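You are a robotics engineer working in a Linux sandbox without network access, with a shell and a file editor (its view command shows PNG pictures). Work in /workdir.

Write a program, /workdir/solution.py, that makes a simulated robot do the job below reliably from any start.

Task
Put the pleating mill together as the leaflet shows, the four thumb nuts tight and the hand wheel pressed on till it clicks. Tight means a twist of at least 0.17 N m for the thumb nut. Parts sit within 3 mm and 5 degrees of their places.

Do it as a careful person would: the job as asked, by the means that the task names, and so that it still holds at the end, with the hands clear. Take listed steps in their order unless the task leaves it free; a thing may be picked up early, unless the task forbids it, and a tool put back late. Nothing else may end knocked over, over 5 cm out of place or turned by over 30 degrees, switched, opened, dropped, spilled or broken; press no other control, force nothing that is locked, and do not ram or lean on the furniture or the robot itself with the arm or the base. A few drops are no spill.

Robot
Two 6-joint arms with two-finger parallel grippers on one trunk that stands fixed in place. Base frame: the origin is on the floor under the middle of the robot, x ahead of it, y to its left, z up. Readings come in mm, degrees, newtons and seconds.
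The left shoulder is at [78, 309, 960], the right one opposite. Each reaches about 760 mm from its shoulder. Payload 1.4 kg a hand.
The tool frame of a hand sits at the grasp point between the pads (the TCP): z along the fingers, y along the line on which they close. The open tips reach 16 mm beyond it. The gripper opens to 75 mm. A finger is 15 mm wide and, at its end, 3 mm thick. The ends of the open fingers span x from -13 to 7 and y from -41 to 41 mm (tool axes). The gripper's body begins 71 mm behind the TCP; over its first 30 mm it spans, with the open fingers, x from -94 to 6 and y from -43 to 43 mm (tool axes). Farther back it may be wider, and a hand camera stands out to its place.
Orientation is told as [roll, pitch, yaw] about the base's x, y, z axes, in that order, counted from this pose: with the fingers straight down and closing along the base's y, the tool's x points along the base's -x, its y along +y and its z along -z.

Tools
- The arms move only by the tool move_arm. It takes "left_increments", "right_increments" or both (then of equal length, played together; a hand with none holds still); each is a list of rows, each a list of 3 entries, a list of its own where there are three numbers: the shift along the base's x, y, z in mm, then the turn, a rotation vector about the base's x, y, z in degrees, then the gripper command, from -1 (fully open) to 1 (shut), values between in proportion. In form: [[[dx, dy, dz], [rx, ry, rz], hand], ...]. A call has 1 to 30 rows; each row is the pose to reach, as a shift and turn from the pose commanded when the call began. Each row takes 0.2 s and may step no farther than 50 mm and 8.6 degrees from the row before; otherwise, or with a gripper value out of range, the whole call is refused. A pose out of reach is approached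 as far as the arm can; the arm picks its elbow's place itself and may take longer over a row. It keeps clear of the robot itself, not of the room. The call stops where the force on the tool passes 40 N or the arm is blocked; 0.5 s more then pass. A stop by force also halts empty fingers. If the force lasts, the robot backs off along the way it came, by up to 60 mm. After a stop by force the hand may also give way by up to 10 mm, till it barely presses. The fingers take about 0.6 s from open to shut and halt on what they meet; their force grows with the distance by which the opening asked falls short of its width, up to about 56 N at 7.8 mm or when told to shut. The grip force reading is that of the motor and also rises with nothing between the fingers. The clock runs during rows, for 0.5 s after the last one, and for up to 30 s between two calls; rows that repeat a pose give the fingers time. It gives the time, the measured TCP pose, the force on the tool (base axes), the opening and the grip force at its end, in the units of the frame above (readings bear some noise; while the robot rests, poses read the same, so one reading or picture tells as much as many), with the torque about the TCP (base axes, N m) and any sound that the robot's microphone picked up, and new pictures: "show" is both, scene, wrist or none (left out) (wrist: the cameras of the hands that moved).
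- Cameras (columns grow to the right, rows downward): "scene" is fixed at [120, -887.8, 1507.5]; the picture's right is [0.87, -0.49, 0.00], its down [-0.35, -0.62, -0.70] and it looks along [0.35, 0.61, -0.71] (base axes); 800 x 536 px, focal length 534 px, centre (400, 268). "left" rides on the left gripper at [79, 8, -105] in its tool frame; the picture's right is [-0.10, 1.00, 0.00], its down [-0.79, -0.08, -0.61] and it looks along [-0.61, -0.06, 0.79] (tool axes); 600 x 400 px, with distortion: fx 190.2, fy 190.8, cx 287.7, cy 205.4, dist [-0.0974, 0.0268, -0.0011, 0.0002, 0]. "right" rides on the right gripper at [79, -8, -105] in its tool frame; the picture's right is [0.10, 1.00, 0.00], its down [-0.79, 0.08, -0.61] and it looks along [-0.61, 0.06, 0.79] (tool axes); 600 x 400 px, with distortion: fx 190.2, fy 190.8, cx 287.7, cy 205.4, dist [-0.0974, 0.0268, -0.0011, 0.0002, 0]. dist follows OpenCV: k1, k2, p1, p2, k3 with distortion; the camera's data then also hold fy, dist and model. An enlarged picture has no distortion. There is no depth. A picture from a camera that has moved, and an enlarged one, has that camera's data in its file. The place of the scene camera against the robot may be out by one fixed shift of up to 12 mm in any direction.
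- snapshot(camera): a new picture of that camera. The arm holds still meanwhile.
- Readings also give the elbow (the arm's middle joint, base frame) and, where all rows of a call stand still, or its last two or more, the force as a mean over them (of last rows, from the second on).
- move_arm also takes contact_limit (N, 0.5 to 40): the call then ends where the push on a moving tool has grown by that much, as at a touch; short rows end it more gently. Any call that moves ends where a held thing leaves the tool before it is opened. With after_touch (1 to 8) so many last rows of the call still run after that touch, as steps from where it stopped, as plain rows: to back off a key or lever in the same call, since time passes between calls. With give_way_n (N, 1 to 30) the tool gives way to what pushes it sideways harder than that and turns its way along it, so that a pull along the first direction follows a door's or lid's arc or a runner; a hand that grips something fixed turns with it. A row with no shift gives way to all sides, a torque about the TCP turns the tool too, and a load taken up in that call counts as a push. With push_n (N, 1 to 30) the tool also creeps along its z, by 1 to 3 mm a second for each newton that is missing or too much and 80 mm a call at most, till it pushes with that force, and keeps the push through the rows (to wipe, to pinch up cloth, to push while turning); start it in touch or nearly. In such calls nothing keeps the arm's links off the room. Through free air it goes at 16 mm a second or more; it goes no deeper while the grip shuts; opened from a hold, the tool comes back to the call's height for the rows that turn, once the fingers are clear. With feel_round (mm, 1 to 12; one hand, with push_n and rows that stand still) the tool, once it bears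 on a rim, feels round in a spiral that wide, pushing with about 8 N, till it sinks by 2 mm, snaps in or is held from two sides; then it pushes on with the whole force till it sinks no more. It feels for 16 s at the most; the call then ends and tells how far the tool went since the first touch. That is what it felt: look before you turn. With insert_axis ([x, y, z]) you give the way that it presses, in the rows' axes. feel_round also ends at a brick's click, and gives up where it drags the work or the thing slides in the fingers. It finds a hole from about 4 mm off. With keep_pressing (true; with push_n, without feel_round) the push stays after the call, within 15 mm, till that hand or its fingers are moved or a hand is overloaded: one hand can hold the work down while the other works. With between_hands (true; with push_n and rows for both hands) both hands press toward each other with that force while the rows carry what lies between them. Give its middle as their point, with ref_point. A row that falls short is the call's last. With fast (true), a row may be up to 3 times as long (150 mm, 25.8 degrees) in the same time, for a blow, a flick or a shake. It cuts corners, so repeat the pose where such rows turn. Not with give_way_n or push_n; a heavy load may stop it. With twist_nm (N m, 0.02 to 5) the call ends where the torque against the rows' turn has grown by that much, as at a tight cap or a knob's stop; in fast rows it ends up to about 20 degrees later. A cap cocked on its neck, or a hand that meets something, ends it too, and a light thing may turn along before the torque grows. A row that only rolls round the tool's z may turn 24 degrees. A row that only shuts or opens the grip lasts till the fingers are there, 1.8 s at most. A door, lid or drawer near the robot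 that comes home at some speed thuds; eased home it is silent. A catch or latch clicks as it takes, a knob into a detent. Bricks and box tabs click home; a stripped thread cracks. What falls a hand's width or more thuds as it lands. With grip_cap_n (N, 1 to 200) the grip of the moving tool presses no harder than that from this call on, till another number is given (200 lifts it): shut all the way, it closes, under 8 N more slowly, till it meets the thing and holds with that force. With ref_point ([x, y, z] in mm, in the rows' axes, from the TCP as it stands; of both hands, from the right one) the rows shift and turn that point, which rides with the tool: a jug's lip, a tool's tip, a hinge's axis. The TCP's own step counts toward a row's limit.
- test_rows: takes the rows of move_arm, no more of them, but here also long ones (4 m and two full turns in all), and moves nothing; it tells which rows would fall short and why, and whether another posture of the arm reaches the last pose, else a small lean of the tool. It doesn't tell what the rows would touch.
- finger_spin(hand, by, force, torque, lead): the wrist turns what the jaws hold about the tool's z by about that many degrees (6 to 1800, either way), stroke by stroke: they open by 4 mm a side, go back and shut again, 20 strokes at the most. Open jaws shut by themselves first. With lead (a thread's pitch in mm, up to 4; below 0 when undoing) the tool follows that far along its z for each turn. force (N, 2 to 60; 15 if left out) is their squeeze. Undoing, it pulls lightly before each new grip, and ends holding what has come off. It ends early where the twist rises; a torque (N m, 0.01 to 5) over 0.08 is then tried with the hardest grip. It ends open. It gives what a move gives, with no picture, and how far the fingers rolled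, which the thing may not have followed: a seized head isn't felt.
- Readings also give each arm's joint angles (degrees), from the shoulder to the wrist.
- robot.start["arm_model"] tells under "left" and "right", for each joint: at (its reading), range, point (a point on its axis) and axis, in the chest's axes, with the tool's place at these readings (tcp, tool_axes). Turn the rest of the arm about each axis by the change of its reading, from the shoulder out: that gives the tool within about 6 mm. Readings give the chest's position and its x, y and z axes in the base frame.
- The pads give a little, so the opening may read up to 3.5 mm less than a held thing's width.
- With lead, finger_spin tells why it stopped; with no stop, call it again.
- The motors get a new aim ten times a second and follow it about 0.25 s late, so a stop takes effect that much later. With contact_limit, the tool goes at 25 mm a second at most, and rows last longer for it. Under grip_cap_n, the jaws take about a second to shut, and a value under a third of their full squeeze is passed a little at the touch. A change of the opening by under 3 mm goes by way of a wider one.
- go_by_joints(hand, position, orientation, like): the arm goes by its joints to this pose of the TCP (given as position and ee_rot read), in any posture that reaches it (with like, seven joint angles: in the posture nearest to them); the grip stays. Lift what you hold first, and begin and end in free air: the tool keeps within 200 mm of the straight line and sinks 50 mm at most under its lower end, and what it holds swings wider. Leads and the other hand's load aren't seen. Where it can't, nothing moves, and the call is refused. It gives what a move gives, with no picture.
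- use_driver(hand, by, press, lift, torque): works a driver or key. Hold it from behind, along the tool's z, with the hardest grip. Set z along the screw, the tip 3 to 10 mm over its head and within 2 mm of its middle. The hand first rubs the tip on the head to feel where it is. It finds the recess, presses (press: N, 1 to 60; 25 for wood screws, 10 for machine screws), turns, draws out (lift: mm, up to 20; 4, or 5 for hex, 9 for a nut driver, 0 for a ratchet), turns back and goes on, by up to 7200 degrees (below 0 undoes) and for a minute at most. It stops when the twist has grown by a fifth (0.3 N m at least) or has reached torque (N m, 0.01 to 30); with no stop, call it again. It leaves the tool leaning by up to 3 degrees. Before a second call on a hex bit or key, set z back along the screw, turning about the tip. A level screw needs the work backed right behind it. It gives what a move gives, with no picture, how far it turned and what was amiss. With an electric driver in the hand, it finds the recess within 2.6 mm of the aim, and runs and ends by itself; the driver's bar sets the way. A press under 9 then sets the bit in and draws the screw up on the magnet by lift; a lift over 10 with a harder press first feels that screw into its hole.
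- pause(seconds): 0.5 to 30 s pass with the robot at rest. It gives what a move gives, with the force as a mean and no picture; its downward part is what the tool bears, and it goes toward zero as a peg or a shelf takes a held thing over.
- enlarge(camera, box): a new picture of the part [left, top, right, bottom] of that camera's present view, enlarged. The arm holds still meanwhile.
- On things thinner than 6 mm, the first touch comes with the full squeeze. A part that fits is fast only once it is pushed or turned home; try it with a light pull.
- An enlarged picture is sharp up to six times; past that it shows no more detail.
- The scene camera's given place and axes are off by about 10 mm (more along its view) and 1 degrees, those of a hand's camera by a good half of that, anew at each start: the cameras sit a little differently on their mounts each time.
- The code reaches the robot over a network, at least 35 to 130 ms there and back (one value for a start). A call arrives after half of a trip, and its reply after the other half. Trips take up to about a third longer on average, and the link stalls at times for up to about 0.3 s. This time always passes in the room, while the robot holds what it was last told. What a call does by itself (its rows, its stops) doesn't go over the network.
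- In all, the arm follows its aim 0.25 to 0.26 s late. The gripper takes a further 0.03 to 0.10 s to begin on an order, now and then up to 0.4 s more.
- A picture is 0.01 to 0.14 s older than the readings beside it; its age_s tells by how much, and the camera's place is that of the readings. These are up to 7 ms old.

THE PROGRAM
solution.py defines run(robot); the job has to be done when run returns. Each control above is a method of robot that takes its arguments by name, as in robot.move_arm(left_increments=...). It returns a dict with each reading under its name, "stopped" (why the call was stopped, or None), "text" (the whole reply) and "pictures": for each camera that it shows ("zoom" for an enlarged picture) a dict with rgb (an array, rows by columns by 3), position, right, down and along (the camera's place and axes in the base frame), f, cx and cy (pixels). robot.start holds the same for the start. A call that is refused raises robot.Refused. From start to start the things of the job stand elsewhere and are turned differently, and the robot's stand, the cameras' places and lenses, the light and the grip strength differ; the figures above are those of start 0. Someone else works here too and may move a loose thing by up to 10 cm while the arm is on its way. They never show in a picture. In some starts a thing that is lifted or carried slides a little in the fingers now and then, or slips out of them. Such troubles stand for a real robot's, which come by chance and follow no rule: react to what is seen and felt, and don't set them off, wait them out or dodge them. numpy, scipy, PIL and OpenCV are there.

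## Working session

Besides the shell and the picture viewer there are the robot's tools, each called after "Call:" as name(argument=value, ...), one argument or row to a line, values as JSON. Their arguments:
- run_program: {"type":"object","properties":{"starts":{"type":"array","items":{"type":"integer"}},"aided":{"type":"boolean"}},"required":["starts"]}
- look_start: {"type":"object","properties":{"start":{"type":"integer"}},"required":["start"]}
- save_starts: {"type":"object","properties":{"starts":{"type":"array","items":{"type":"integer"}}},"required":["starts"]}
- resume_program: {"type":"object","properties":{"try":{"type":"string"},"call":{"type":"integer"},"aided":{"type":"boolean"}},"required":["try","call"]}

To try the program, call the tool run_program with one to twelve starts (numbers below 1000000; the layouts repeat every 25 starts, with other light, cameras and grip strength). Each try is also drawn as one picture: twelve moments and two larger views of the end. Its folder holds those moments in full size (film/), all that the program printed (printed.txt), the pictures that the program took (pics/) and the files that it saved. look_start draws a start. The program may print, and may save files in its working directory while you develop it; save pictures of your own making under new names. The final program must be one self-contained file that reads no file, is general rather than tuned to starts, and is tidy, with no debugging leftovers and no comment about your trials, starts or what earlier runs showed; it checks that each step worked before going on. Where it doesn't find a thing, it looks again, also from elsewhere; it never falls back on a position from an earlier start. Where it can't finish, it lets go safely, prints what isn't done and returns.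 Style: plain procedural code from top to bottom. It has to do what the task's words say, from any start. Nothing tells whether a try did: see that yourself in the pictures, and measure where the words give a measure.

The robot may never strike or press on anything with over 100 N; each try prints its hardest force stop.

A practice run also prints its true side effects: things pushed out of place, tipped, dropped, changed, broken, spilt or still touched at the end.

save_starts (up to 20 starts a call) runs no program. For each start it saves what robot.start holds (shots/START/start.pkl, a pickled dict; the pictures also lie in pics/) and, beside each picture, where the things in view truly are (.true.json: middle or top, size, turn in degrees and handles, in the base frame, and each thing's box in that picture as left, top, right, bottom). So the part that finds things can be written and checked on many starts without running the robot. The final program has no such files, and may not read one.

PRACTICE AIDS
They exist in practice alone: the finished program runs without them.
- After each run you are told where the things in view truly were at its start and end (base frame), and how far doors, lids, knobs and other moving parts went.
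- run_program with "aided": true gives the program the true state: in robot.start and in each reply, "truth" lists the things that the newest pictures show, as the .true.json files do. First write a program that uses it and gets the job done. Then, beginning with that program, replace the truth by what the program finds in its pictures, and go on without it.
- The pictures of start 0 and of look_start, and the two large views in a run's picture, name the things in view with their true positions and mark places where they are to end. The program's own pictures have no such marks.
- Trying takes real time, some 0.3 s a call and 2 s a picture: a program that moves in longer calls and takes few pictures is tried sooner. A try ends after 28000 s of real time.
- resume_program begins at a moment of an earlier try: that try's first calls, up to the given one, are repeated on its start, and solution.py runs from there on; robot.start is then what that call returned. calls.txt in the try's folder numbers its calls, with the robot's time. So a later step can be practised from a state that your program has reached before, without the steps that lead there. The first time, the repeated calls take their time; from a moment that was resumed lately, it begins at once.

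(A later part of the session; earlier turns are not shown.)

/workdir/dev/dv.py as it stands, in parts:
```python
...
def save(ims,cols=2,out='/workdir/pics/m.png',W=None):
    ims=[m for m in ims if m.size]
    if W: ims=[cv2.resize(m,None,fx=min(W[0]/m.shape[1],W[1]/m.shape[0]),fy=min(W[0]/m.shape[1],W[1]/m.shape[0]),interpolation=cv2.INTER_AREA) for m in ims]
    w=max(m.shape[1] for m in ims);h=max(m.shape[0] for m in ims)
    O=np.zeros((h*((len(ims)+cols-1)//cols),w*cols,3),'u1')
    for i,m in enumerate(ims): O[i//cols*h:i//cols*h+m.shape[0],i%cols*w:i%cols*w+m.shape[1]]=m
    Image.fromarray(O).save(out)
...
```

```bash
cd /workdir; cat dev/fitbase.py dev/geo2.py dev/geo3.py dev/kinfit.py dev/kinfit2.py; cat solution.py
```

```text
from dv import *
def base_shape(g):
    s=new_shape(); r=g['r']
    for z in (-r,-g['t']+r): add_loop(s,rectangle(-g['L']+r,g['L']-r,-g['W']+r,g['W']-r,z),r,gap=6)
    add_solid(s,np.vstack([box_corners([-g['L']+a,-g['W']+b,-g['t']+c],[g['L']-a,g['W']-b,-c]) for a,b,c in [(0,r*.7,r*.7),(r*.7,0,r*.7),(r*.7,r*.7,0)]]))
    for sy in (-1,1):
        for sx in (-1,1):
            add_circle(s,[g['sx']*sx,g['sy']*sy,g['sz']],g['sr'])
            add_rod(s,[g['px']*sx+g['p0'],g['py']*sy,0],g['ph']-1.5,g['pr'],ends=(),gap=4)
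            add_circle(s,[g['px']*sx+g['p0'],g['py']*sy,g['ph']],g['ptr'])
        for x in (g['n1'],g['n2']):
            add_rod(s,[x,g['ny']*sy,0],g['nh']-1.5,g['nr'],ends=(),gap=4)
            add_circle(s,[x,g['ny']*sy,g['nh']],g['ntr'])
    return s
G=dict(r=2,t=10,L=86,W=66,sx=75,sy=55,sz=.5,sr=4.3,px=27,p0=0,py=45,ph=104,pr=4,ptr=2.6,n1=-60,n2=-31,ny=24,nh=47,nr=2.5,ntr=1.3)
if __name__=='__main__':
    L=[l for l in pickle.load(open('../runs/004_start0/log.pkl','rb')) if l['tag']=='basev']
    sh=base_shape(G); T0=pose([560,-178,730],rz(0)); ims=[]; out=[]
    plate=dict(sh); plate['edges']=sh['edges'][sh['edges'][:,2]<-1]
    for i,l in enumerate(L):
        v=picview(l['pic']); t=time.time()
        rgb=v['rgb'].astype('f4'); red=np.clip((rgb[...,0]/(rgb[...,1:].max(2)+5)-1.2)*3,0,1)*(rgb[...,1]<1.3*rgb[...,2])
        red=cv2.morphologyEx(red,cv2.MORPH_CLOSE,np.ones((15,15))); red=cv2.morphologyEx(red,cv2.MORPH_OPEN,np.ones((15,15)))
        vr=make_view((np.dstack([red]*3)*255).astype('u1'),v['T'],v['f'],v['cx'],v['cy'])
        mv=grid(span(50,3),span(50,3),[0.]); best=max(((sc.max(),k,mv[sc.argmax()]) for k in (-6,0,6) for sc in [match_poses(vr,plate,T0@pose(R=rz(k)),mv,slack=4)]),key=lambda b:b[0])
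        T=shifted(T0@pose(R=rz(best[1])),best[2])
        T,s1,n=fit_shape([vr],plate,T,[20,20,20,5,5,5],reaches=(20,15,10,8,6,4))
        T,s2,n=fit_shape([v],sh,T,[20,20,20,5,5,5],reaches=(14,12,10,8,6,4,3,2,2))
        print(i,l['cam'],T[:3,3],turn_of(T),'%.2f %.2f %d %.1fs'%(s1,s2,n,time.time()-t))
        out.append((T,s2))
        if i in (0,5,23,43): ims.append(crop(draw(v,[(sh,T)]),v,sh,T))
    save(ims); pickle.dump(out,open('basefit.pkl','wb'))
from dv import *
import lib0
L=pickle.load(open('../runs/005_start0/log.pkl','rb'))
OFF={'right':np.array([1.93,0.47,-0.37,-2.88,0.26,-3.96]),'left':np.array([-2.12,1.16,-0.13,1.11,-0.24,-4.29])}
CAM={'right':[2.37,-0.39,1.55,0.35,-0.07,-0.45],'left':[-5.55,0.87,-9.71,0.15,-0.6,0.11]}
def FK(h,q): p,R=lib0.fk(h,q); return pose(p,R)
def tview(l):
    v=picview(l['pic']); h=l['cam']; q=lib0.joints(l['r'],h)
    v['T']=nudged(FK(h,q+OFF[h])@inv(FK(h,q))@v['T'],np.array(CAM[h])); return v
def holed(g):
    s=new_shape(); add_box(s,[-g['a'],-g['b'],0],[g['a'],g['b'],g['h']])
    for x in (g['x1'],g['x2']):
        for y in ((g['y'],-g['y']) if 'y' in g else (0,)): add_circle(s,[x,y,g['h']],g['r'])
    if 'kr' in g: add_rod(s,[0,0,g['h']],g['kh'],g['kr'],ends=(0,1))
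    return s
def cheek(g):
    s=new_shape(); a,b,h=g['a'],g['b'],g['h']
    half=[(g['w1'],g['z1']),(g['w1'],g['z2']),(g['w2'],g['z2']),(g['w2'],h-g['c2']),(g['w2']+g['c'],h),(a,h),(a,0)]
    prof=np.array(half+[(-x,z) for x,z in half[::-1]])
    for y in (-b,b): add_loop(s,np.c_[prof[:,0],np.full(14,y),prof[:,1]])
    for x,z in prof: add_line(s,[x,-b,z],[x,b,z])
    add_solid(s,box_corners([-a,-b,0],[a,b,g['z1']]))
    for k in (-1,1):
        add_solid(s,box_corners([k*g['w1'],-b,0],[k*a,b,g['z2']]))
        add_solid(s,[[k*x,y,z] for x,z in half[3:]+[(g['w2'],0)] for y in (-b,b)])
        add_circle(s,[k*g['x'],0,h],g['r'])
    return s
def tube(g):
    s=new_shape(); add_rod(s,[0,0,g['z0']],g['h']-g['z0'],g['R'],gap=1.5); add_circle(s,[0,0,g['h']],g['r'],gap=1.5)
    if 'cr' in g: add_rod(s,[0,0,0],g['z0'],g['cr'],ends=(0,),gap=1.5)
    return s
def wheel(g):
    s=new_shape(); add_rod(s,[0,-g['t'],0],2*g['t'],g['R'],axis=1); add_circle(s,[0,g['t'],0],g['r'],axis=1); return s
def roller(g):
    s=new_shape(); add_rod(s,[0,-g['L'],0],2*g['L'],g['R'],axis=1,ends=())
    for k in (-1,1): add_circle(s,[0,k*(g['L']+g['dl']),0],g['R2'],axis=1)
    add_rod(s,[0,g['L'],0],g['e1']-g['L'],g['r'],axis=1,ends=(1,),gap=2); add_rod(s,[0,-g['e2'],0],g['e2']-g['L'],g['r'],axis=1,ends=(0,),gap=2)
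    if 'e3' in g: add_rod(s,[0,-g['e3'],0],g['e3']-g['e2'],g['r3'],axis=1,ends=(0,),gap=2)
    return s
def rounded(a,b,r,z,n=4):
    return np.array([[sx*(a-r)+r*np.cos(t),sy*(b-r)+r*np.sin(t),z] for k,(sx,sy) in enumerate([(1,1),(-1,1),(-1,-1),(1,-1)]) for t in (k+np.linspace(0,1,n))*np.pi/2])
def tray(g):
    s=new_shape(); top=rounded(g['a'],g['b'],g['r'],g['h']); bot=rounded(g['a']-g['d'],g['b']-g['d'],g['r'],g['z'])
    add_loop(s,top); add_loop(s,bot); add_loop(s,rounded(g['a']-g['w'],g['b']-g['w'],g['r2'],g['h'])); add_solid(s,np.vstack([top,bot]))
    for i in (1,-1):
        for j in (1,-1): add_line(s,[i*(g['a']-g['r']-g['d']),j*(g['b']-g['r']-g['d']),3],[i*(g['a']-g['r']),j*(g['b']-g['r']),g['h']-2],g['r'])
    return s
def place(v,sh,T,yaws=(0,),R=12):
    mv=grid(span(R,1.3),span(R,1.3),span(6,3)); best=max(((sc.max(),k,mv[sc.argmax()]) for k in yaws for sc in [match_poses(v,sh,T@pose(R=rz(k)),mv,slack=3)]),key=lambda b:b[0])
    T=shifted(T@pose(R=rz(best[1])),best[2])
    return fit_shape([v],sh,T,np.array([5,5,2,.3,.3,3.]),reaches=(12,10,8,6,4,3))[0]
JOBS={
'bar':(holed,dict(a=35,b=9,h=12,x1=-26,x2=26,r=4.6),'b h x1 x2 r',[('bar',[405,146,720],-16)]),
'guide':(holed,dict(a=23,b=6,h=16,x1=-14,x2=14,r=3),'b h x1 x2 r',[('guide',[538,26,720],171)]),
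'block':(holed,dict(a=28,b=29,h=36,x1=-14,x2=14,y=23,r=3),'a h x1 x2 y r',[('block',[630,142,720],162)]),
'plate':(holed,dict(a=37,b=54,h=5,x1=-26,x2=26,y=43,r=4.6,kr=7,kh=19),'a h x1 x2 y r kr kh',[('plate',[452,-626,720],17)]),
'cheek':(cheek,dict(a=35,b=9,h=57.5,x=26,r=4.6,w1=5.5,w2=7.3,z1=19,z2=44,c=2,c2=3),'b h x r w1 w2 z1 z2 c c2',[('cheek',[667,-287,720],-35),('cheek',[637,-11,720],83)]),
'spring':(tube,dict(R=7.5,r=4.4,h=20,z0=0),'R r h',[('spring',[427,-217,720],0)]),
'nut':(tube,dict(R=11,r=4,h=14,z0=4,cr=7.5),'R r h z0',[('nut',[418,-172,720],0)]),
'wheel':(wheel,dict(R=20.3,t=9,r=4.3),'R r',[('wheel',[445,-323,746.5],-19)]),
'tray':(tray,dict(a=27.5,b=25,r=5,r2=3,w=3,h=22,d=.5,z=1),'b r r2 w h d',[('tray',[523,-493,720],77)]),
'brass':(roller,dict(L=31,dl=1,R=12.5,R2=10.5,r=6.5,e1=53,e2=53),'L dl R R2 r e2',[('brass',[557,-366,745],-19)]),
'steel':(roller,dict(L=31,dl=1,R=12.5,R2=10.5,r=5,e1=53,e2=57,e3=68,r3=4),'L dl R R2 r e2 e3 r3',[('steel',[503,-346,743],-19)]),
}
if __name__=='__main__':
  ims=[]
  for name in sys.argv[1:]:
    build,G,names,insts=JOBS[name]; sh=build(G); obs=[]
    for tag,p,yaw in insts:
        for l in L:
            if l['tag']!=tag: continue
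            v=tview(l); T=pose(np.array(p)+([8,8,0] if l['cam']=='right' else [0,14,0]),rz(yaw+2))
            if not in_picture(v,project(v,T[:3,3]+[0,0,10]),-20): continue
            T=place(v,sh,T,(-2,0,2),22); obs.append([v,T,[]])
    print(name,len(obs)); G=fit_geo(build,G,names.split(),obs,iters=14,reach=(10,8,8,6,6,5,4,4,3),spread=(20,20,1 if name in('spring','nut') else 10,.3,.3,5))
    sh=build(G)
    print('   ',[(list(np.round(T[:3,3]).astype(int).tolist()),round(fit_shape([v],sh,T,np.ones(6),reaches=(2,))[1],2)) for v,T,_ in obs])
    for v,T,_ in obs[-2:]: ims.append(crop(draw(v,[(sh,T)]),v,sh,T))
  save(ims,4,W=(360,270))
from geo2 import *
ZI=[15.5,11,3,-10,-22,-32]; ZO=[15,0,-7,-20,-33,-44]
def finger_pair(g,w):
    s=new_shape()
    for k in (-1,1):
        inner=np.array([[g['xi%d'%i],k*(w/2+g['yi%d'%i]),z] for i,z in enumerate(ZI)])
        outer=np.array([[g['xo%d'%i],k*(w/2+g['yo%d'%i]),z] for i,z in enumerate(ZO)])
        for P,ns in ((inner,[2,4,7,7,5]),(outer,[10,5,8,8,6])):
            for a,b,n in zip(P[:-1],P[1:],ns):
                if P is inner and w<15: continue
                add_line(s,a,b,gap=norm(b-a)/n)
        add_line(s,[g['xt'],k*(w/2+.4),16],[g['xt'],k*(w/2+1.8),16],gap=.5)
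    add_solid(s,box_corners([-300,-1,0],[-299,1,1])); return s
G=dict(xt=5,xb=6,zb=-67)
for i in range(6): G['xi%d'%i]=[-8,-12.5,-19,-30,-41,-49][i]; G['yi%d'%i]=[0,0.1,.2,1,1.6,2][i]; G['yo%d'%i]=[1.8,4.3,6,11,17,22][i]; G['xo%d'%i]=6.
import itertools
obs=[]
for l in L:
    if l['tag']!='fingers' or l['pic']['f']<300: continue
    v=picview(l['pic']); h=l['cam']; p,R=lib0.ee(l['r'],h); v['T']=inv(pose(p,R))@v['T']; obs.append((h,v,l['r'][h+'_grip_width']))
cams={h:[o[1]['T'] for o in obs if o[0]==h][0] for h in ('left','right')}
for h in cams: print(cams[h])
names=[n for n in G if n not in('xb','zb','yi0','xt','xo0','xo4')]
X={'right':np.zeros(6),'left':np.zeros(6)}
def dark(v):
    m=np.clip((v['rgb'].max(2).astype('f4')-60)/50,0,1); return make_view((np.dstack([m]*3)*255).astype('u1'),v['T'],v['f'],v['cx'],v['cy'])
for h in X:
    v,w=[(o[1],o[2]) for o in obs if o[0]==h and 30<o[2]<45][0]; v['T']=cams[h]; sh=finger_pair(G,w)
    mv=grid(span(10,1),span(10,1),span(10,1)); sc=match_poses(dark(v),sh,np.eye(4),mv,slack=2); X[h][:3]=mv[sc.argmax()]; print(h,X[h],sc.max())
for it in range(40):
    rc=[12,12,10,10,8,8,6,6,5,4,4,3][min(it,11)]; n=len(names); A=np.diag(np.r_[np.ones(n)*.3,np.tile([.04]*3+[3]*3,2)]); b=np.zeros(n+12); b[n:]=-np.diag(A)[n:]*np.r_[X['right'],X['left']]; ss=[]
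    for h,v,w in obs:
        v['T']=cams[h]; T=nudged(np.eye(4),X[h]); sh=finger_pair(G,w); P,px,nr=outline(v,sh['edges'],T); gap,wt=find_edges(v,px,nr,rc); wt=wt*in_picture(v,px)/(1+(gap/(.35*rc))**2)**2
        J=np.zeros((len(gap),n+12)); k=n+6*(h=='left'); J[:,k:k+6]=pixel_rates(v,P,nr,T)
        for j,nm in enumerate(names): J[:,j]=np.sum((outline(v,finger_pair({**G,nm:G[nm]+1e-3},w)['edges'],T)[1]-px)*nr,1)/1e-3
        A+=J.T@(J*wt[:,None]); b+=J.T@(wt*gap); ss.append(np.mean(np.abs(gap)<.5))
    d=np.linalg.solve(A,b)
    for j,nm in enumerate(names): G[nm]+=d[j]
    X['right']+=d[n:n+6]; X['left']+=d[n+6:]
print(np.round(ss,2)); print(X)
for k in ('xi','yi','xo','yo'): print(k,[round(float(G[k+str(i)]),2) for i in range(6)])
save([draw(v,[(finger_pair(G,w),nudged(np.eye(4),X[h]))],sc=1) for h,v,w in [obs[0],obs[4],obs[7],obs[8]]],2)
from dv import *
import lib0
L=[l for l in pickle.load(open('../runs/004_start0/log.pkl','rb')) if l['tag']=='basev']
F=pickle.load(open('basefit2.pkl','rb'))
def frames(h,q):
    s=lib0.SIDE[h]; R=rz(-s*q[0]); p=np.array([60,300.*s,960]); P=[p];A=[np.array([0,0,-s])]
    p=p+R@[20,0,0]; P.append(p);A.append(R[:,1])
    R=R@ry(q[1]); p=p+R@[0,0,264]; P.append(p);A.append(R[:,1])
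    R=R@ry(q[2]-90); p=p+R@[245,0,60]; P.append(p);A.append(R[:,1])
    R=R@ry(q[3]-90); p=p+R@[0,0,-74]; P.append(p);A.append(R[:,0]*s)
    R=R@rx(s*(q[4]-90)); P.append(p);A.append(R[:,2]*s)
    R=R@rz(s*q[5])@lib0.DOWN
    return pose(p+R@[44,0,166.3],R),np.array(P),np.array(A)
def torques(h,q):
    T,P,A=frames(h,q)
    C=[P[1],(P[1]+P[2])/2,(P[2]+P[3])/2,(P[3]+P[4])/2,apply(T,[-44,0,-160]),apply(T,[-40,0,-95])]; M=[.2,1.3,1.0,.45,.4,.7]
    return np.array([sum(np.cross(C[k]-P[j],[0,0,-9.81*M[k]])@A[j] for k in range(j,6)) for j in range(6)])/1000
for h in ('right','left'):
    D=[]; prev=None
    for l,T in zip(L,F):
        if l['cam']!=h: continue
        v=picview(l['pic']); q=lib0.joints(l['r'],h)
        Tr=frames(h,q)[0]; cm=inv(Tr)@v['T']
        D.append((q,inv(v['T'])@T,torques(h,q),np.sign(q-prev) if prev is not None else 0*q,cm)); prev=q
    cm=D[0][4]; print(cm, np.std([offset(cm,d[4]) for d in D],0))
    def res(x):
        out=[]
        B=pose(x[:3],rz(x[3])); Cm=nudged(cm,x[4:10])
        for q,TB,tq,sg,_ in D:
            qq=q+x[10:16]+x[16:22]*tq+x[22:28]*sg+x[28:34]*np.tanh(tq/.1)
            e=offset(B,frames(h,qq)[0]@Cm@TB); out.append(e*[1,1,1,3,3,3])
        return np.r_[np.ravel(out),(x-x0)/sp]
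    x0=np.r_[560,-180,730,0,np.zeros(30)]
    for name,a,b,c in (('offsets',1e-4,1e-4,1e-4),('+sag',1,1e-4,1e-4),('+sag+dir',1,1,1e-4),('+sag+lash',1,1e-4,1),('all',1,1,1)):
        sp=np.r_[50,50,.01,10,[5]*3,[.7]*3,[3]*6,[a]*6,[b]*6,[c]*6]
        r=least_squares(res,x0,x_scale=sp); x=r.x; e=r.fun[:-34].reshape(-1,6)/[1,1,1,3,3,3]
        print(name,e.std(0)); print('  B',x[:4],'cam',x[4:10],'off',x[10:16]); print('  sag',x[16:22],'dir',x[22:28],'lash',x[28:34])
exec(open('kinfit.py').read().split("for h in ('right','left'):")[0])
def fkg(h,q,E):
    s=lib0.SIDE[h]
    T=nudged(pose([60,300.*s,960]),E[0])@pose(R=rz(-s*q[0]))
    T=nudged(T@pose([20,0,0]),E[1])@pose(R=ry(q[1]))
    T=nudged(T@pose([0,0,264]),E[2])@pose(R=ry(q[2]-90))
    T=nudged(T@pose([245,0,60]),E[3])@pose(R=ry(q[3]-90))
    T=nudged(T@pose([0,0,-74]),E[4])@pose(R=rx(s*(q[4]-90)))
    T=nudged(T,E[5])@pose(R=rz(s*q[5])@lib0.DOWN)
    return T@pose([44,0,166.3])
Z=np.zeros((6,6))
D={}
for h in ('right','left'):
    D[h]=[]
    for l,T in zip(L,F):
        if l['cam']!=h: continue
        v=picview(l['pic']); q=lib0.joints(l['r'],h)
        D[h].append([q,inv(v['T'])@T,torques(h,q),v['T']])
    cm=inv(fkg(h,D[h][0][0],Z))@D[h][0][3]; cm=nudged(cm,np.mean([offset(cm,inv(fkg(h,d[0],Z))@d[3]) for d in D[h]],0)); print(cm)
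    for d in D[h]:
        Tt=d[3]@inv(cm); d[0]=lib0.ik(h,Tt[:3,3],Tt[:3,:3])[0]; d[3]=cm
def res(x):
    out=[]; B=pose(x[:3],turn(x[3:6]))
    for k,h in enumerate(D):
        y=x[7+k*54:7+(k+1)*54]
        for q,TB,tq,cm in D[h]:
            TB=pose(TB[:3,3]*(1+x[6]/100),TB[:3,:3])
            e=offset(B,fkg(h,q+y[6:12]+y[12:18]*tq,y[18:].reshape(6,6))@nudged(cm,y[:6])@TB); out.append(e*[1,1,1,3,3,3])
    return np.r_[np.ravel(out)/.4,(x-x0)/sp]
x0=np.r_[560,-180,730,np.zeros(112)]
for name,sc,sag,lin,ang in (('scale',3,1e-4,1e-4,1e-4),('scale+sag',3,.5,1e-4,1e-4),('scale+sag+lin',3,.5,2,1e-4),('scale+sag+ang',3,.5,1e-4,1),('all',3,.5,2,1)):
    a=np.r_[[5]*3,[.7]*3,[3]*6,[sag]*6,np.tile([lin]*3+[ang]*3,6)]
    sp=np.r_[50,50,.01,.01,.01,10,sc,a,a]
    r=least_squares(res,x0,x_scale=sp,method='lm'); x=r.x; e=r.fun[:-115].reshape(-1,6)/[1,1,1,3,3,3]*.4
    print(name,e.std(0),'B',x[:7])
    for k in (0,1):
        y=x[7+k*54:7+(k+1)*54]; print('  cam',y[:6],'off',y[6:12],'sag',y[12:18])
        if name=='all': print(y[18:].reshape(6,6))
import pickle, time, numpy as np
from scipy.spatial.transform import Rotation as Rot
np.set_printoptions(precision=2,suppress=True,linewidth=200)
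DOWN=np.diag([-1.,1,-1])
def rv(v): return Rot.from_rotvec(np.radians(v)).as_matrix()
def torv(R): return np.degrees(Rot.from_matrix(R).as_rotvec())
def ee(r,h): return np.array(r[h+'_position'],float), Rot.from_euler('xyz',r[h+'_ee_rot'],degrees=True).as_matrix()@DOWN
def tool(yaw,tilt,roll=0): return rv([0,0,yaw])@rv([0,-tilt,0])@rv([roll,0,0])@DOWN
C={}
def init(robot):
    for h in ('left','right'):
        p,R=ee(robot.start,h); C[h]=[p,R,-1.]
def go(robot,h,p,R,g=None,step=40,hold=0,**kw):
    p=np.array(p,float); p0,R0,g0=C[h]; g=g0 if g is None else g
    d=p-p0; w=torv(R@R0.T)
    n=max(1,int(np.ceil(max(np.linalg.norm(d)/step,np.linalg.norm(w)/8))))
    rows=[[list(d*(i+1)/n),list(w*(i+1)/n),g] for i in range(n)]
    rows+=[rows[-1]]*hold
    t=time.time()
    r=robot.move_arm(**{h+'_increments':rows},**kw)
    r['wall']=time.time()-t
    C[h]=[p,R,g]
    return r
def rep(r,h,tag=''):
    p,R=ee(r,h)
    print(tag,'t',r['t'],'wall %.2f'%r.get('wall',0),'p',p,'err',p-C[h][0],'rerr',torv(R@C[h][1].T),'F',r[h+'_force'],'T',r[h+'_wrist_torque'],'g',r[h+'_grip_width'],r[h+'_grasp_force'],r['stopped'])
SIDE={'left':1,'right':-1}
LIM=np.array([[-148,173],[-88,118],[2,175],[-88,88],[2,178],[-118,118.]])
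def Rx(a): a=np.radians(a); c,s=np.cos(a),np.sin(a); return np.array([[1,0,0],[0,c,-s],[0,s,c]])
def Ry(a): a=np.radians(a); c,s=np.cos(a),np.sin(a); return np.array([[c,0,s],[0,1,0],[-s,0,c]])
def Rz(a): a=np.radians(a); c,s=np.cos(a),np.sin(a); return np.array([[c,-s,0],[s,c,0],[0,0,1]])
def fk(h,q):
    s=SIDE[h]; R=Rz(-s*q[0]); p=np.array([60,300.*s,960])+R@[20,0,0]
    R=R@Ry(q[1]); p=p+R@[0,0,264]
    R=R@Ry(q[2]-90); p=p+R@[245,0,60]
    R=R@Ry(q[3]-90); p=p+R@[0,0,-74]
    R=R@Rx(s*(q[4]-90))@Rz(s*q[5])@DOWN
    return p+R@[44,0,166.3],R
def ik(h,p,R):
    s=SIDE[h]; w=np.asarray(p)-R@[44,0,166.3]-[60,300*s,960]
    a=np.degrees(np.arctan2(w[1],w[0])); M=Rz(-a)@R@DOWN
    b=np.degrees(np.arctan2(M[0,2],M[2,2])); c=np.degrees(np.arcsin(-M[1,2])); d=np.degrees(np.arctan2(M[1,0],M[1,1]))
    v=Rz(-a)@w-[20,0,0]+Ry(b)@[0,0,74]
    L=np.hypot(v[0],v[2]); l2=np.hypot(245,60)
    e=np.degrees(np.arccos(np.clip((L*L-264**2-l2**2)/(2*264*l2),-1,1)))
    q2=np.degrees(np.arctan2(v[0],v[2])-np.arctan2(l2*np.sin(np.radians(e)),264+l2*np.cos(np.radians(e))))
    q3=e+np.degrees(np.arctan2(60,245))
    q=np.array([-s*a,q2,q3,b-q2-q3+180,90+s*c,s*d])
    return q,264+l2-L,min((q-LIM[:,0]).min(),(LIM[:,1]-q)[[0,1,2,3,4,5]].min())
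def joints(r,h): return np.array(r[h+'_joint angles'])[[0,1,3,4,5,6]]
def wide_px(c,P):
    d=np.atleast_2d(P)-c['position']; z=np.maximum(d@c['along'],5); x=d@c['right']/z; y=d@c['down']/z
    if 'dist' in c:
        r2=np.minimum(x*x+y*y,4); k=1+c['dist'][0]*r2+c['dist'][1]*r2*r2; x=x*k;y=y*k
    return np.c_[c['cx']+c['f']*x,c['cy']+c.get('fy',c['f'])*y]
def handcam(robot,r,h):
    p,R=ee(r,h); s=SIDE[h]; c=dict(robot.start['pictures'][h])
    c.update(position=p+R@[79,8*s,-105],right=R@[-.1*s,.995,0],down=R@[-.79,-.08*s,-.61],along=R@[-.61,-.06*s,.79]); return c
def box_of(c,P,m=8):
    u=wide_px(c,P); H,W=c['rgb'].shape[:2]
    a=np.maximum(u.min(0)-m,0); b=np.minimum(u.max(0)+m,[W,H]); return [int(a[0]),int(a[1]),int(b[0]),int(b[1])]
def cube(c,s): return np.array(c)+np.array([[i,j,k] for i in(-.5,.5) for j in(-.5,.5) for k in(-.5,.5)])*s
OFF={'right':np.array([1.93,0.47,-0.37,-2.88,0.26,-3.96]),'left':np.array([-2.12,1.16,-0.13,1.11,-0.24,-4.29])}
def run(robot):
    init(robot); log=[]; T0=time.time()
    sc=robot.start['pictures']['scene']
    def tgo(h,p,R,g=None):
        q,sl,lm=ik(h,p,R)
        if sl<2 or lm<2: print('unreach',p,sl,lm); return None
        r=go(robot,h,*fk(h,q-OFF[h]),g=g,hold=1)
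        if r['stopped']: print(r['stopped']); raise SystemExit
        return r
    def shot(tag,cam,r,P=None,m=8,box=None):
        if cam=='scene': c=sc
        else:
            p,R=fk(cam,joints(r,cam)+OFF[cam])
            c=handcam(robot,{cam+'_position':p,cam+'_ee_rot':Rot.from_matrix(R@DOWN).as_euler('xyz',degrees=True)},cam)
        t=time.time()
        try: z=robot.enlarge(camera=cam,box=box or box_of(c,P,m))['pictures']['zoom']
        except robot.Refused as e: print(tag,e); return
        log.append(dict(tag=tag,cam=cam,pic=z,r={k:v for k,v in r.items() if k not in('pictures','text')}))
        print(len(log)-1,tag,cam,'%.1f'%(time.time()-t),int(z['f']),end='; ')
    h='right'
    r=go(robot,h,[400,-400,1050],tool(-20,30))
    ri,dn,al=sc['right'],sc['down'],sc['along']
    def ortho(x,z): y=np.cross(z,x); y/=np.linalg.norm(y); z=z/np.linalg.norm(z); return np.c_[np.cross(y,z),y,z]
    for tag,x,g in (('side',dn,-1),('back',al,-1),('back',al,1),('obl',dn-al*1.5,1),('obl',dn-al*1.5,-1)):
        R=ortho(x,ri); p=np.array([480,-520,1020.])
        r=tgo(h,p,R,g)
        if r is None: continue
        r=go(robot,h,*C[h][:2],hold=4)
        shot(tag,'scene',r,cube(p-ri*100,[200,200,130]),0); shot(tag,'scene',r,cube(p-ri*35,[90,90,80]),0)
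    r=go(robot,h,[400,-400,1050],tool(-20,30))
    r=tgo(h,[480,-430,900],tool(0,0),-1)
    for g in (-1,-.5,0,.5,1):
        r=go(robot,h,*C[h][:2],g=g,hold=5); shot('fingers',h,r,box=[170,150,410,310]); shot('fingers',h,r,box=[90,140,490,400])
    r=go(robot,h,*C[h][:2],g=-1,hold=3)
    def view(h,tag,c,size,yaws,tilt=15,up=45):
        for yaw in yaws:
            R=tool(yaw,tilt); p=np.array(c)+[0,0,size[2]/2+up]+Rz(yaw)@[-15,0,0]
            r=tgo(h,p,R)
            if r is not None: shot(tag,h,r,cube(c,size),10)
        go(robot,h,C[h][0]+[0,0,50],C[h][1])
    view(h,'plate',[452,-626,732],[120,120,25],[-80,-30,10])
    view(h,'tray',[523,-493,731],[75,75,22],[-70,-20,30],20)
    view(h,'wheel',[445,-323,747],[50,50,50],[-80,-30,20,70],5)
    view(h,'steel',[501,-353,743],[60,125,30],[-70,-16,60],15)
    view(h,'brass',[557,-366,745],[60,110,30],[-60,-16,50],28)
    r=tgo(h,[560,-330,900],tool(0,25))
    for yaw in (-25,10):
        r=tgo(h,[590,-310,835],tool(yaw,28))
        if r: shot('cheek',h,r,cube([667,-287,749],[75,75,60]))
    r=tgo(h,[480,-300,900],tool(0,10))
    view(h,'spring',[427,-217,730],[20,20,20],[-30,30,80],5,35)
    view(h,'nut',[402,-161,726],[35,35,14],[80,30,-20],5,35)
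    r=go(robot,h,[330,-330,1000],tool(0,0))
    h='left'
    r=tgo(h,[420,250,900],tool(0,0))
    for g in (-.5,0,.5,1,-1):
        r=go(robot,h,*C[h][:2],g=g,hold=5); shot('fingers',h,r,box=[170,150,410,310])
    view(h,'bar',[405,146,726],[75,75,12],[-80,-20,30],5)
    view(h,'block',[630,142,738],[75,75,36],[-35,0],35,60)
    view(h,'guide',[538,26,728],[50,50,16],[-60,-30,0],30)
    r=tgo(h,[555,20,840],tool(-25,28)); shot('cheek',h,r,cube([637,-11,749],[75,75,60]))
    r=tgo(h,[555,0,840],tool(0,30))
    if r: shot('cheek',h,r,cube([637,-11,749],[75,75,60]))
    r=tgo(h,[500,-50,900],tool(-40,25)); shot('base',h,r,cube([565,-165,770],[170,130,100]));shot('tips',h,r,cube([565,-165,825],[60,90,20]))
    shot('rack',h,r,cube([490,-345,735],[170,140,30]))
    pickle.dump(log,open('log.pkl','wb')); print('total',time.time()-T0)
```

View /workdir/start0/pics/000_scene.png

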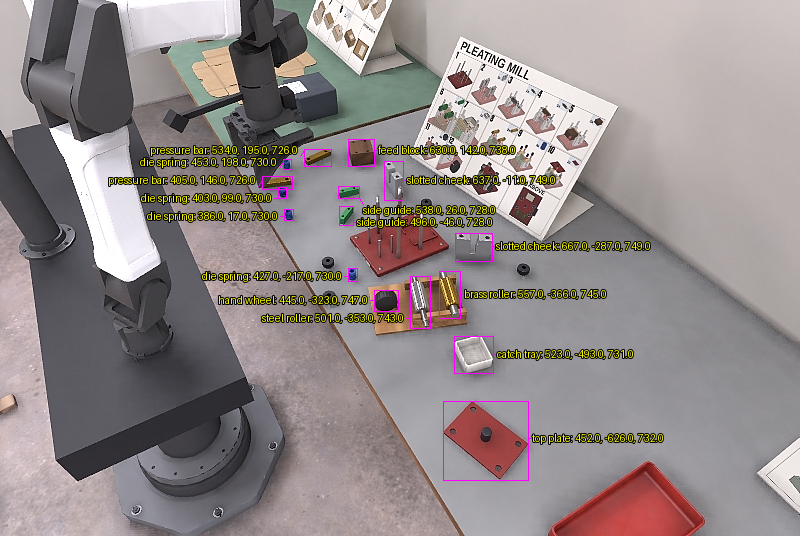

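```bash
cd /workdir; cat ls_truth.py; python ls_truth.py | head -80; ls runs/005_start0/pics | head -100; ls runs/004_start0/pics | wc -l
```

```text
import json,pickle,sys
for i in range(12):
    T={}
    for c in ['scene','left','right']:
        for t in json.load(open(f'shots/{i}/pics/000_{c}.true.json'))['things']:
            T[(t['name'],tuple(t['centre']))]=t
    s=pickle.load(open(f'shots/{i}/start.pkl','rb'))
    print(i,'chest',s['chest position'],'L',s['left_position'],'R',s['right_position'],'cam',s['pictures']['scene']['position'],s['pictures']['scene']['f'])
    print('   ',' '.join(f"{k[0].split()[-1][:5]}({k[1][0]:.0f},{k[1][1]:.0f},{k[1][2]:.0f};{t['yaw']:.0f})" for k,t in sorted(T.items())))
0 chest [0.0, -0.1, 960.0] L [277.1, 439.1, 984.2] R [296.1, -150.0, 986.1] cam [ 120.  -887.8 1507.5] 533.6
    rolle(557,-366,745;-21) tray(523,-493,731;77) sprin(386,17,730;-152) sprin(403,99,730;-146) sprin(427,-217,730;162) sprin(453,198,730;54) block(630,142,738;72) wheel(445,-323,747;91) bar(405,146,726;-106) bar(534,195,726;101) guide(496,-46,728;127) guide(538,26,728;81) cheek(637,-11,749;-7) cheek(667,-287,749;-125) rolle(501,-353,743;-16) plate(452,-626,732;-73)
1 chest [-0.1, -0.0, 959.9] L [268.2, 52.3, 987.2] R [282.8, -178.4, 1011.0] cam [  -32.7 -1145.1  1571.4] 736.3
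    rolle(669,-325,745;9) tray(535,-470,731;-92) sprin(332,-77,730;60) sprin(341,-240,730;-82) sprin(497,224,730;-172) sprin(532,62,730;-128) block(657,24,738;-115) wheel(550,-342,747;120) bar(552,-43,726;108) bar(653,-207,726;-144) guide(435,48,728;134) guide(477,-11,728;-95) cheek(370,-134,749;102) cheek(578,142,749;-101) rolle(614,-340,743;14) plate(447,-583,732;-103)
2 chest [-0.1, 0.1, 959.9] L [273.4, 27.0, 988.9] R [333.7, -211.0, 986.8] cam [ -181.  -1075.9  1522.6] 736.3
    rolle(612,-373,745;4) tray(602,-589,731;78) sprin(340,88,730;-164) sprin(382,5,730;175) sprin(455,-36,730;98) sprin(527,102,730;115) block(479,35,738;-139) wheel(493,-382,747;115) bar(346,-162,726;47) bar(703,-88,726;16) guide(477,208,728;-123) guide(626,-6,728;20) cheek(357,-249,749;-86) cheek(393,-62,749;60) rolle(556,-385,743;9) plate(410,-562,732;-28)
3 chest [-0.0, -0.1, 960.0] L [271.8, 444.7, 982.6] R [331.4, -214.6, 986.5] cam [ 439.  -801.6 1470.2] 573.2
    rolle(591,-275,745;-14) tray(681,-443,731;26) sprin(410,49,730;127) sprin(453,28,730;-8) sprin(458,236,730;178) sprin(550,37,730;26) block(636,236,738;-138) wheel(475,-246,747;98) bar(476,121,726;63) bar(576,121,726;-140) guide(383,156,728;178) guide(390,231,728;-87) cheek(458,289,749;-67) cheek(650,-109,749;121) rolle(534,-268,743;-9) plate(356,-126,732;-9)
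4 chest [0.1, -0.1, 960.0] L [257.7, 464.7, 1025.4] R [313.3, -115.3, 987.0] cam [ 397.3  778.8 1464.7] 604.8
    rolle(616,-211,745;1) tray(644,-71,731;102) sprin(436,413,730;-149) sprin(473,-93,730;159) sprin(603,205,730;70) sprin(708,136,730;-22) block(596,384,738;58) wheel(496,-212,747;112) bar(433,182,726;129) bar(610,137,726;160) guide(487,322,728;-118) guide(536,205,728;15) cheek(360,14,749;106) cheek(430,259,749;-82) rolle(559,-219,743;6) plate(397,-276,732;-177)
5 chest [-0.0, 0.0, 960.1] L [288.8, 420.8, 984.7] R [329.3, -217.7, 986.6] cam [  -25.  -1474.6  1839.1] 736.3
    rolle(603,-398,745;-19) tray(551,-547,731;85) sprin(354,160,730;-179) sprin(399,60,730;-59) sprin(459,-15,730;-176) sprin(481,-260,730;101) block(597,181,738;-24) wheel(490,-358,747;92) bar(499,143,726;-38) bar(556,7,726;-1) guide(416,218,728;173) guide(515,249,728;-26) cheek(614,68,749;91) cheek(666,-57,749;-180) rolle(547,-386,743;-14) plate(373,-540,732;-97)
6 chest [0.0, -0.0, 960.1] L [272.5, 448.1, 1024.0] R [293.4, -158.1, 1031.1] cam [  98.6  439.6 1688.7] 736.3
    rolle(659,-249,745;20) tray(585,-503,731;-94) sprin(368,-134,730;125) sprin(454,210,730;29) sprin(510,199,730;112) sprin(577,261,730;164) block(655,210,738;-48) wheel(547,-290,747;132) bar(356,96,726;164) bar(526,136,726;88) guide(351,258,728;-85) guide(505,81,728;-167) cheek(458,56,749;167) cheek(684,-45,749;-135) rolle(608,-275,743;25) plate(445,-546,732;53)
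7 chest [0.1, -0.0, 960.1] L [267.0, 452.4, 984.4] R [290.0, -165.2, 1010.3] cam [ 285.8 -747.4 1563.5] 558.6
    rolle(608,-298,745;-17) tray(381,-361,731;89) sprin(344,-187,730;-9) sprin(400,234,730;161) sprin(513,107,730;-133) sprin(571,156,730;100) block(627,280,738;32) wheel(494,-262,747;94) bar(672,-146,726;-125) bar(692,8,726;-156) guide(362,163,728;-15) guide(656,173,728;-105) cheek(457,212,749;-153) cheek(605,-54,749;-9) rolle(552,-288,743;-12) plate(600,-473,732;96)
8 chest [-0.0, -0.1, 960.0] L [258.8, 82.2, 987.4] R [281.2, -178.9, 1023.8] cam [  17.1 -717.5 1422. ] 602.7
    rolle(649,-325,745;-10) tray(590,-469,731;10) sprin(335,-133,730;125) sprin(444,-208,730;57) sprin(584,87,730;-136) sprin(648,3,730;160) block(598,155,738;-78) wheel(531,-304,747;101) bar(336,169,726;-177) bar(403,226,726;118) guide(355,296,728;14) guide(518,261,728;170) cheek(403,87,749;39) cheek(675,-70,749;27) rolle(591,-322,743;-5) plate(373,-405,732;-116)
9 chest [0.0, 0.1, 960.1] L [313.3, 111.7, 987.2] R [291.8, -161.8, 986.7] cam [ 305.4  805.8 1147.4] 615.5
    rolle(581,-294,745;16) tray(400,-495,731;-158) sprin(340,59,730;118) sprin(405,289,730;-113) sprin(440,291,730;-154) sprin(648,-25,730;39) block(671,187,738;-1) wheel(465,-327,747;127) bar(489,141,726;-157) bar(539,342,726;-97) guide(545,226,728;-96) guide(661,40,728;66) cheek(398,153,749;-169) cheek(687,-149,749;-111) rolle(528,-317,743;21) plate(353,-325,732;100)
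10 chest [-0.1, -0.1, 960.0] L [296.3, 151.4, 1028.9] R [297.6, -150.5, 986.8] cam [ 306.2 -209.3 1764.4] 612.7
    rolle(506,-234,745;2) tray(673,-155,731;5) sprin(353,72,730;123) sprin(378,-127,730;169) sprin(542,106,730;-64) sprin(566,183,730;-19) block(664,174,738;-104) wheel(386,-239,747;114) bar(465,284,726;-59) bar(663,86,726;177) guide(432,215,728;145) guide(453,110,728;-164) cheek(380,146,749;167) cheek(403,16,749;-71) rolle(449,-244,743;7) plate(542,-418,732;110)
11 chest [0.0, 0.0, 960.0] L [298.2, 148.9, 1012.2] R [266.6, -453.1, 987.1] cam [ 388.7 -920.  1430.6] 514.3
    rolle(599,-347,745;2) tray(523,-244,731;96) sprin(392,88,730;-100) sprin(437,-145,730;-46) sprin(514,132,730;-119) sprin(584,134,730;-165) block(486,269,738;30) wheel(479,-351,747;113) bar(439,147,726;62) bar(631,53,726;-10) guide(422,50,728;109) guide(618,213,728;-138) cheek(560,31,749;-16) cheek(710,178,749;22) rolle(542,-357,743;7) plate(541,-576,732;-10)
000_left.json
000_left.png
000_right.json
000_right.png
000_scene.json
000_scene.png
005_zoom.json
005_zoom.png
006_zoom.json
006_zoom.png
009_zoom.json
009_zoom.png
010_zoom.json
010_zoom.png
014_zoom.json
014_zoom.png
015_zoom.json
015_zoom.png
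019_zoom.json
019_zoom.png
020_zoom.json
020_zoom.png
023_zoom.json
023_zoom.png
024_zoom.json
024_zoom.png
029_zoom.json
029_zoom.png
030_zoom.json
030_zoom.png
033_zoom.json
033_zoom.png
034_zoom.json
034_zoom.png
036_zoom.json
036_zoom.png
037_zoom.json
037_zoom.png
039_zoom.json
039_zoom.png
040_zoom.json
040_zoom.png
043_zoom.json
043_zoom.png
044_zoom.json
044_zoom.png
047_zoom.json
047_zoom.png
050_zoom.json
050_zoom.png
052_zoom.json
052_zoom.png
056_zoom.json
056_zoom.png
058_zoom.json
058_zoom.png
060_zoom.json
060_zoom.png
064_zoom.json
064_zoom.png
067_zoom.json
067_zoom.png
069_zoom.json
069_zoom.png
071_zoom.json
071_zoom.png
075_zoom.json
075_zoom.png
078_zoom.json
078_zoom.png
080_zoom.json
080_zoom.png
084_zoom.json
084_zoom.png
086_zoom.json
086_zoom.png
088_zoom.json
088_zoom.png
093_zoom.json
093_zoom.png
096_zoom.json
096_zoom.png
099_zoom.json
099_zoom.png
102_zoom.json
102_zoom.png
104_zoom.json
104_zoom.png
107_zoom.json
107_zoom.png
110_zoom.json
110_zoom.png
112_zoom.json
112_zoom.png
118_zoom.json
118_zoom.png
120_zoom.json
120_zoom.png
122_zoom.json
122_zoom.png
160
```

```bash
cd /workdir; ls runs/001_start0/pics runs/003_start0/pics pics | tr '\n' ' '; cat dev/mont.py; cat runs/005_start0/printed.txt | head -20; python - <<'E'
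import pickle
L=pickle.load(open('runs/005_start0/log.pkl','rb'))
print([(i,l['tag'],l['cam']) for i,l in enumerate(L)])
s=pickle.load(open('shots/0/start.pkl','rb'))
print(s.keys()); print(s['text'][:1500]); print({k:v for k,v in s['pictures']['right'].items() if k!='rgb'})
E
```

```text
pics: m.png m1.png m2.png  runs/001_start0/pics: 000_left.json 000_left.png 000_right.json 000_right.png 000_scene.json 000_scene.png 001_zoom.json 001_zoom.png 002_zoom.json 002_zoom.png 003_zoom.json 003_zoom.png 004_zoom.json 004_zoom.png 005_zoom.json 005_zoom.png 006_zoom.json 006_zoom.png 007_zoom.json 007_zoom.png 008_zoom.json 008_zoom.png  runs/003_start0/pics: 000_left.json 000_left.png 000_right.json 000_right.png 000_scene.json 000_scene.png 001_right.json 001_right.png 002_zoom.json 002_zoom.png 003_right.json 003_right.png 003_scene.json 003_scene.png 004_zoom.json 004_zoom.png 005_zoom.json 005_zoom.png import sys
from PIL import Image, ImageDraw
out=sys.argv[1]; cols=int(sys.argv[2]); sc=float(sys.argv[3]); fs=sys.argv[4:]
ims=[Image.open(f).convert('RGB') for f in fs]
ims=[m.resize((int(m.width*sc),int(m.height*sc)),Image.LANCZOS) if sc!=1 else m for m in ims]
w=max(m.width for m in ims);h=max(m.height for m in ims)
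W=Image.new('RGB',(w*cols,h*((len(ims)+cols-1)//cols)))
for i,m in enumerate(ims):
    ImageDraw.Draw(m).text((3,3),fs[i].split('/')[-1][:-4],fill=(255,255,0))
    W.paste(m,((i%cols)*w,(i//cols)*h))
W.save(out)
0 side scene 2.2 1306; 1 side scene 1.3 2600; 2 back scene 1.6 1306; 3 back scene 1.3 2600; 4 back scene 1.6 1306; 5 back scene 1.3 2600; 6 obl scene 1.6 1306; 7 obl scene 1.2 2600; 8 obl scene 1.5 1306; 9 obl scene 1.1 2600; 10 fingers right 1.4 445; 11 fingers right 1.2 260; 12 fingers right 1.7 445; 13 fingers right 0.9 260; 14 fingers right 1.3 445; 15 fingers right 1.1 260; 16 fingers right 1.4 445; 17 fingers right 1.2 260; 18 fingers right 1.5 445; 19 fingers right 0.9 260; 20 plate right 1.2 426; 21 plate right 1.5 398; 22 plate right 1.2 420; 23 tray right 1.7 597; 24 tray right 1.3 655; 25 tray right 1.2 577; 26 wheel right 1.4 746; 27 wheel right 1.8 731; 28 wheel right 1.4 723; 29 wheel right 1.3 753; 30 steel right 1.4 444; 31 steel right 1.7 624; 32 steel right 1.4 440; 33 brass right 1.7 477; 34 brass right 1.4 656; 35 brass right 1.3 477; 36 cheek right 1.2 687; 37 cheek right 1.5 743; 38 spring right 1.3 1338; 39 spring right 1.5 1293; 40 spring right 1.3 1441; 41 nut right 1.2 1188; 42 nut right 1.6 1023; 43 nut right 1.2 1100; 44 fingers left 1.4 445; 45 fingers left 1.3 445; 46 fingers left 1.2 445; 47 fingers left 1.2 445; 48 fingers left 1.3 445; 49 bar left 1.7 762; 50 bar left 1.4 628; 51 bar left 1.3 638; 52 block left 1.6 494; 53 block left 1.2 587; 54 guide left 1.3 877; 55 guide left 1.2 849; 56 guide left 1.6 947; 57 cheek left 1.2 726; 58 cheek left 1.2 779; 59 base left 1.3 464; 60 tips left 1.1 1143; 61 rack left 0.9 767; total 233.52148056030273
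[(0, 'side', 'scene'), (1, 'side', 'scene'), (2, 'back', 'scene'), (3, 'back', 'scene'), (4, 'back', 'scene'), (5, 'back', 'scene'), (6, 'obl', 'scene'), (7, 'obl', 'scene'), (8, 'obl', 'scene'), (9, 'obl', 'scene'), (10, 'fingers', 'right'), (11, 'fingers', 'right'), (12, 'fingers', 'right'), (13, 'fingers', 'right'), (14, 'fingers', 'right'), (15, 'fingers', 'right'), (16, 'fingers', 'right'), (17, 'fingers', 'right'), (18, 'fingers', 'right'), (19, 'fingers', 'right'), (20, 'plate', 'right'), (21, 'plate', 'right'), (22, 'plate', 'right'), (23, 'tray', 'right'), (24, 'tray', 'right'), (25, 'tray', 'right'), (26, 'wheel', 'right'), (27, 'wheel', 'right'), (28, 'wheel', 'right'), (29, 'wheel', 'right'), (30, 'steel', 'right'), (31, 'steel', 'right'), (32, 'steel', 'right'), (33, 'brass', 'right'), (34, 'brass', 'right'), (35, 'brass', 'right'), (36, 'cheek', 'right'), (37, 'cheek', 'right'), (38, 'spring', 'right'), (39, 'spring', 'right'), (40, 'spring', 'right'), (41, 'nut', 'right'), (42, 'nut', 'right'), (43, 'nut', 'right'), (44, 'fingers', 'left'), (45, 'fingers', 'left'), (46, 'fingers', 'left'), (47, 'fingers', 'left'), (48, 'fingers', 'left'), (49, 'bar', 'left'), (50, 'bar', 'left'), (51, 'bar', 'left'), (52, 'block', 'left'), (53, 'block', 'left'), (54, 'guide', 'left'), (55, 'guide', 'left'), (56, 'guide', 'left'), (57, 'cheek', 'left'), (58, 'cheek', 'left'), (59, 'base', 'left'), (60, 'tips', 'left'), (61, 'rack', 'left')]
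dict_keys(['stopped', 'text', 't', 'left_position', 'left_ee_rot', 'left_force', 'left_wrist_torque', 'left_grip_width', 'left_grasp_force', 'left_joint angles', 'left_elbow', 'right_position', 'right_ee_rot', 'right_force', 'right_wrist_torque', 'right_grip_width', 'right_grasp_force', 'right_joint angles', 'right_elbow', 'chest position', 'chest axes', 'pictures', 'arm_model'])
t: 0.0
left_position: [277.1, 439.1, 984.2]
left_ee_rot: [0.8, 0.0, 0.0]
left_force: [0.2, -0.8, 0.2]
left_wrist_torque: [-0.01, 0.02, -0.02]
left_grip_width: 74.8
left_grasp_force: 0.1
left_joint angles: [-27.7, 4.8, 0.0, 98.7, 76.2, 90.7, -27.7]
left_elbow: [96.1, 318.6, 1221.3]
right_position: [296.1, -150.0, 986.1]
right_ee_rot: [-0.4, 0.7, -0.1]
right_force: [0.2, 0.4, -0.2]
right_wrist_torque: [0.0, 0.05, -0.01]
right_grip_width: 75.2
right_grasp_force: 0.0
right_joint angles: [28.2, 10.7, 0.0, 91.5, 78.6, 90.0, 28.2]
right_elbow: [120.0, -266.4, 1220.4]
chest position: [0.0, -0.1, 960.0]
chest axes: [[1.0, -0.0004, 0.0], [0.0004, 1.0, 0.0], [0.0, 0.0, 1.0]]
{'position': array([ 219.5, -156.5, 1092.5]), 'right': array([-0.0965,  0.9953, -0.0045]), 'down': array([0.7952, 0.0799, 0.601 ]), 'along': array([ 0.5985,  0.0545, -0.7993]), 'f': 190.2, 'cx': 287.7, 'cy': 205.4, 'fy': 190.8, 'dist': array([-0.0974,  0.0268, -0.0011,  0.0002,  0.    ]), 'model': 'radial', 'age_s': 0.034}
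```

```bash
cd /workdir; python dev/mont.py pics/m1.png 2 1 runs/001_start0/pics/00{1,2,3,4}_zoom.png; python - <<'E'
import pickle,sys
sys.path.insert(0,'dev')
from dv import *
L=pickle.load(open('runs/005_start0/log.pkl','rb'))
save([L[i]['pic']['rgb'] for i in (59,61,27,30,41,38,0,6,15)],3,out='pics/m2.png',W=(600,400))
E
```

```text
(no output)
```

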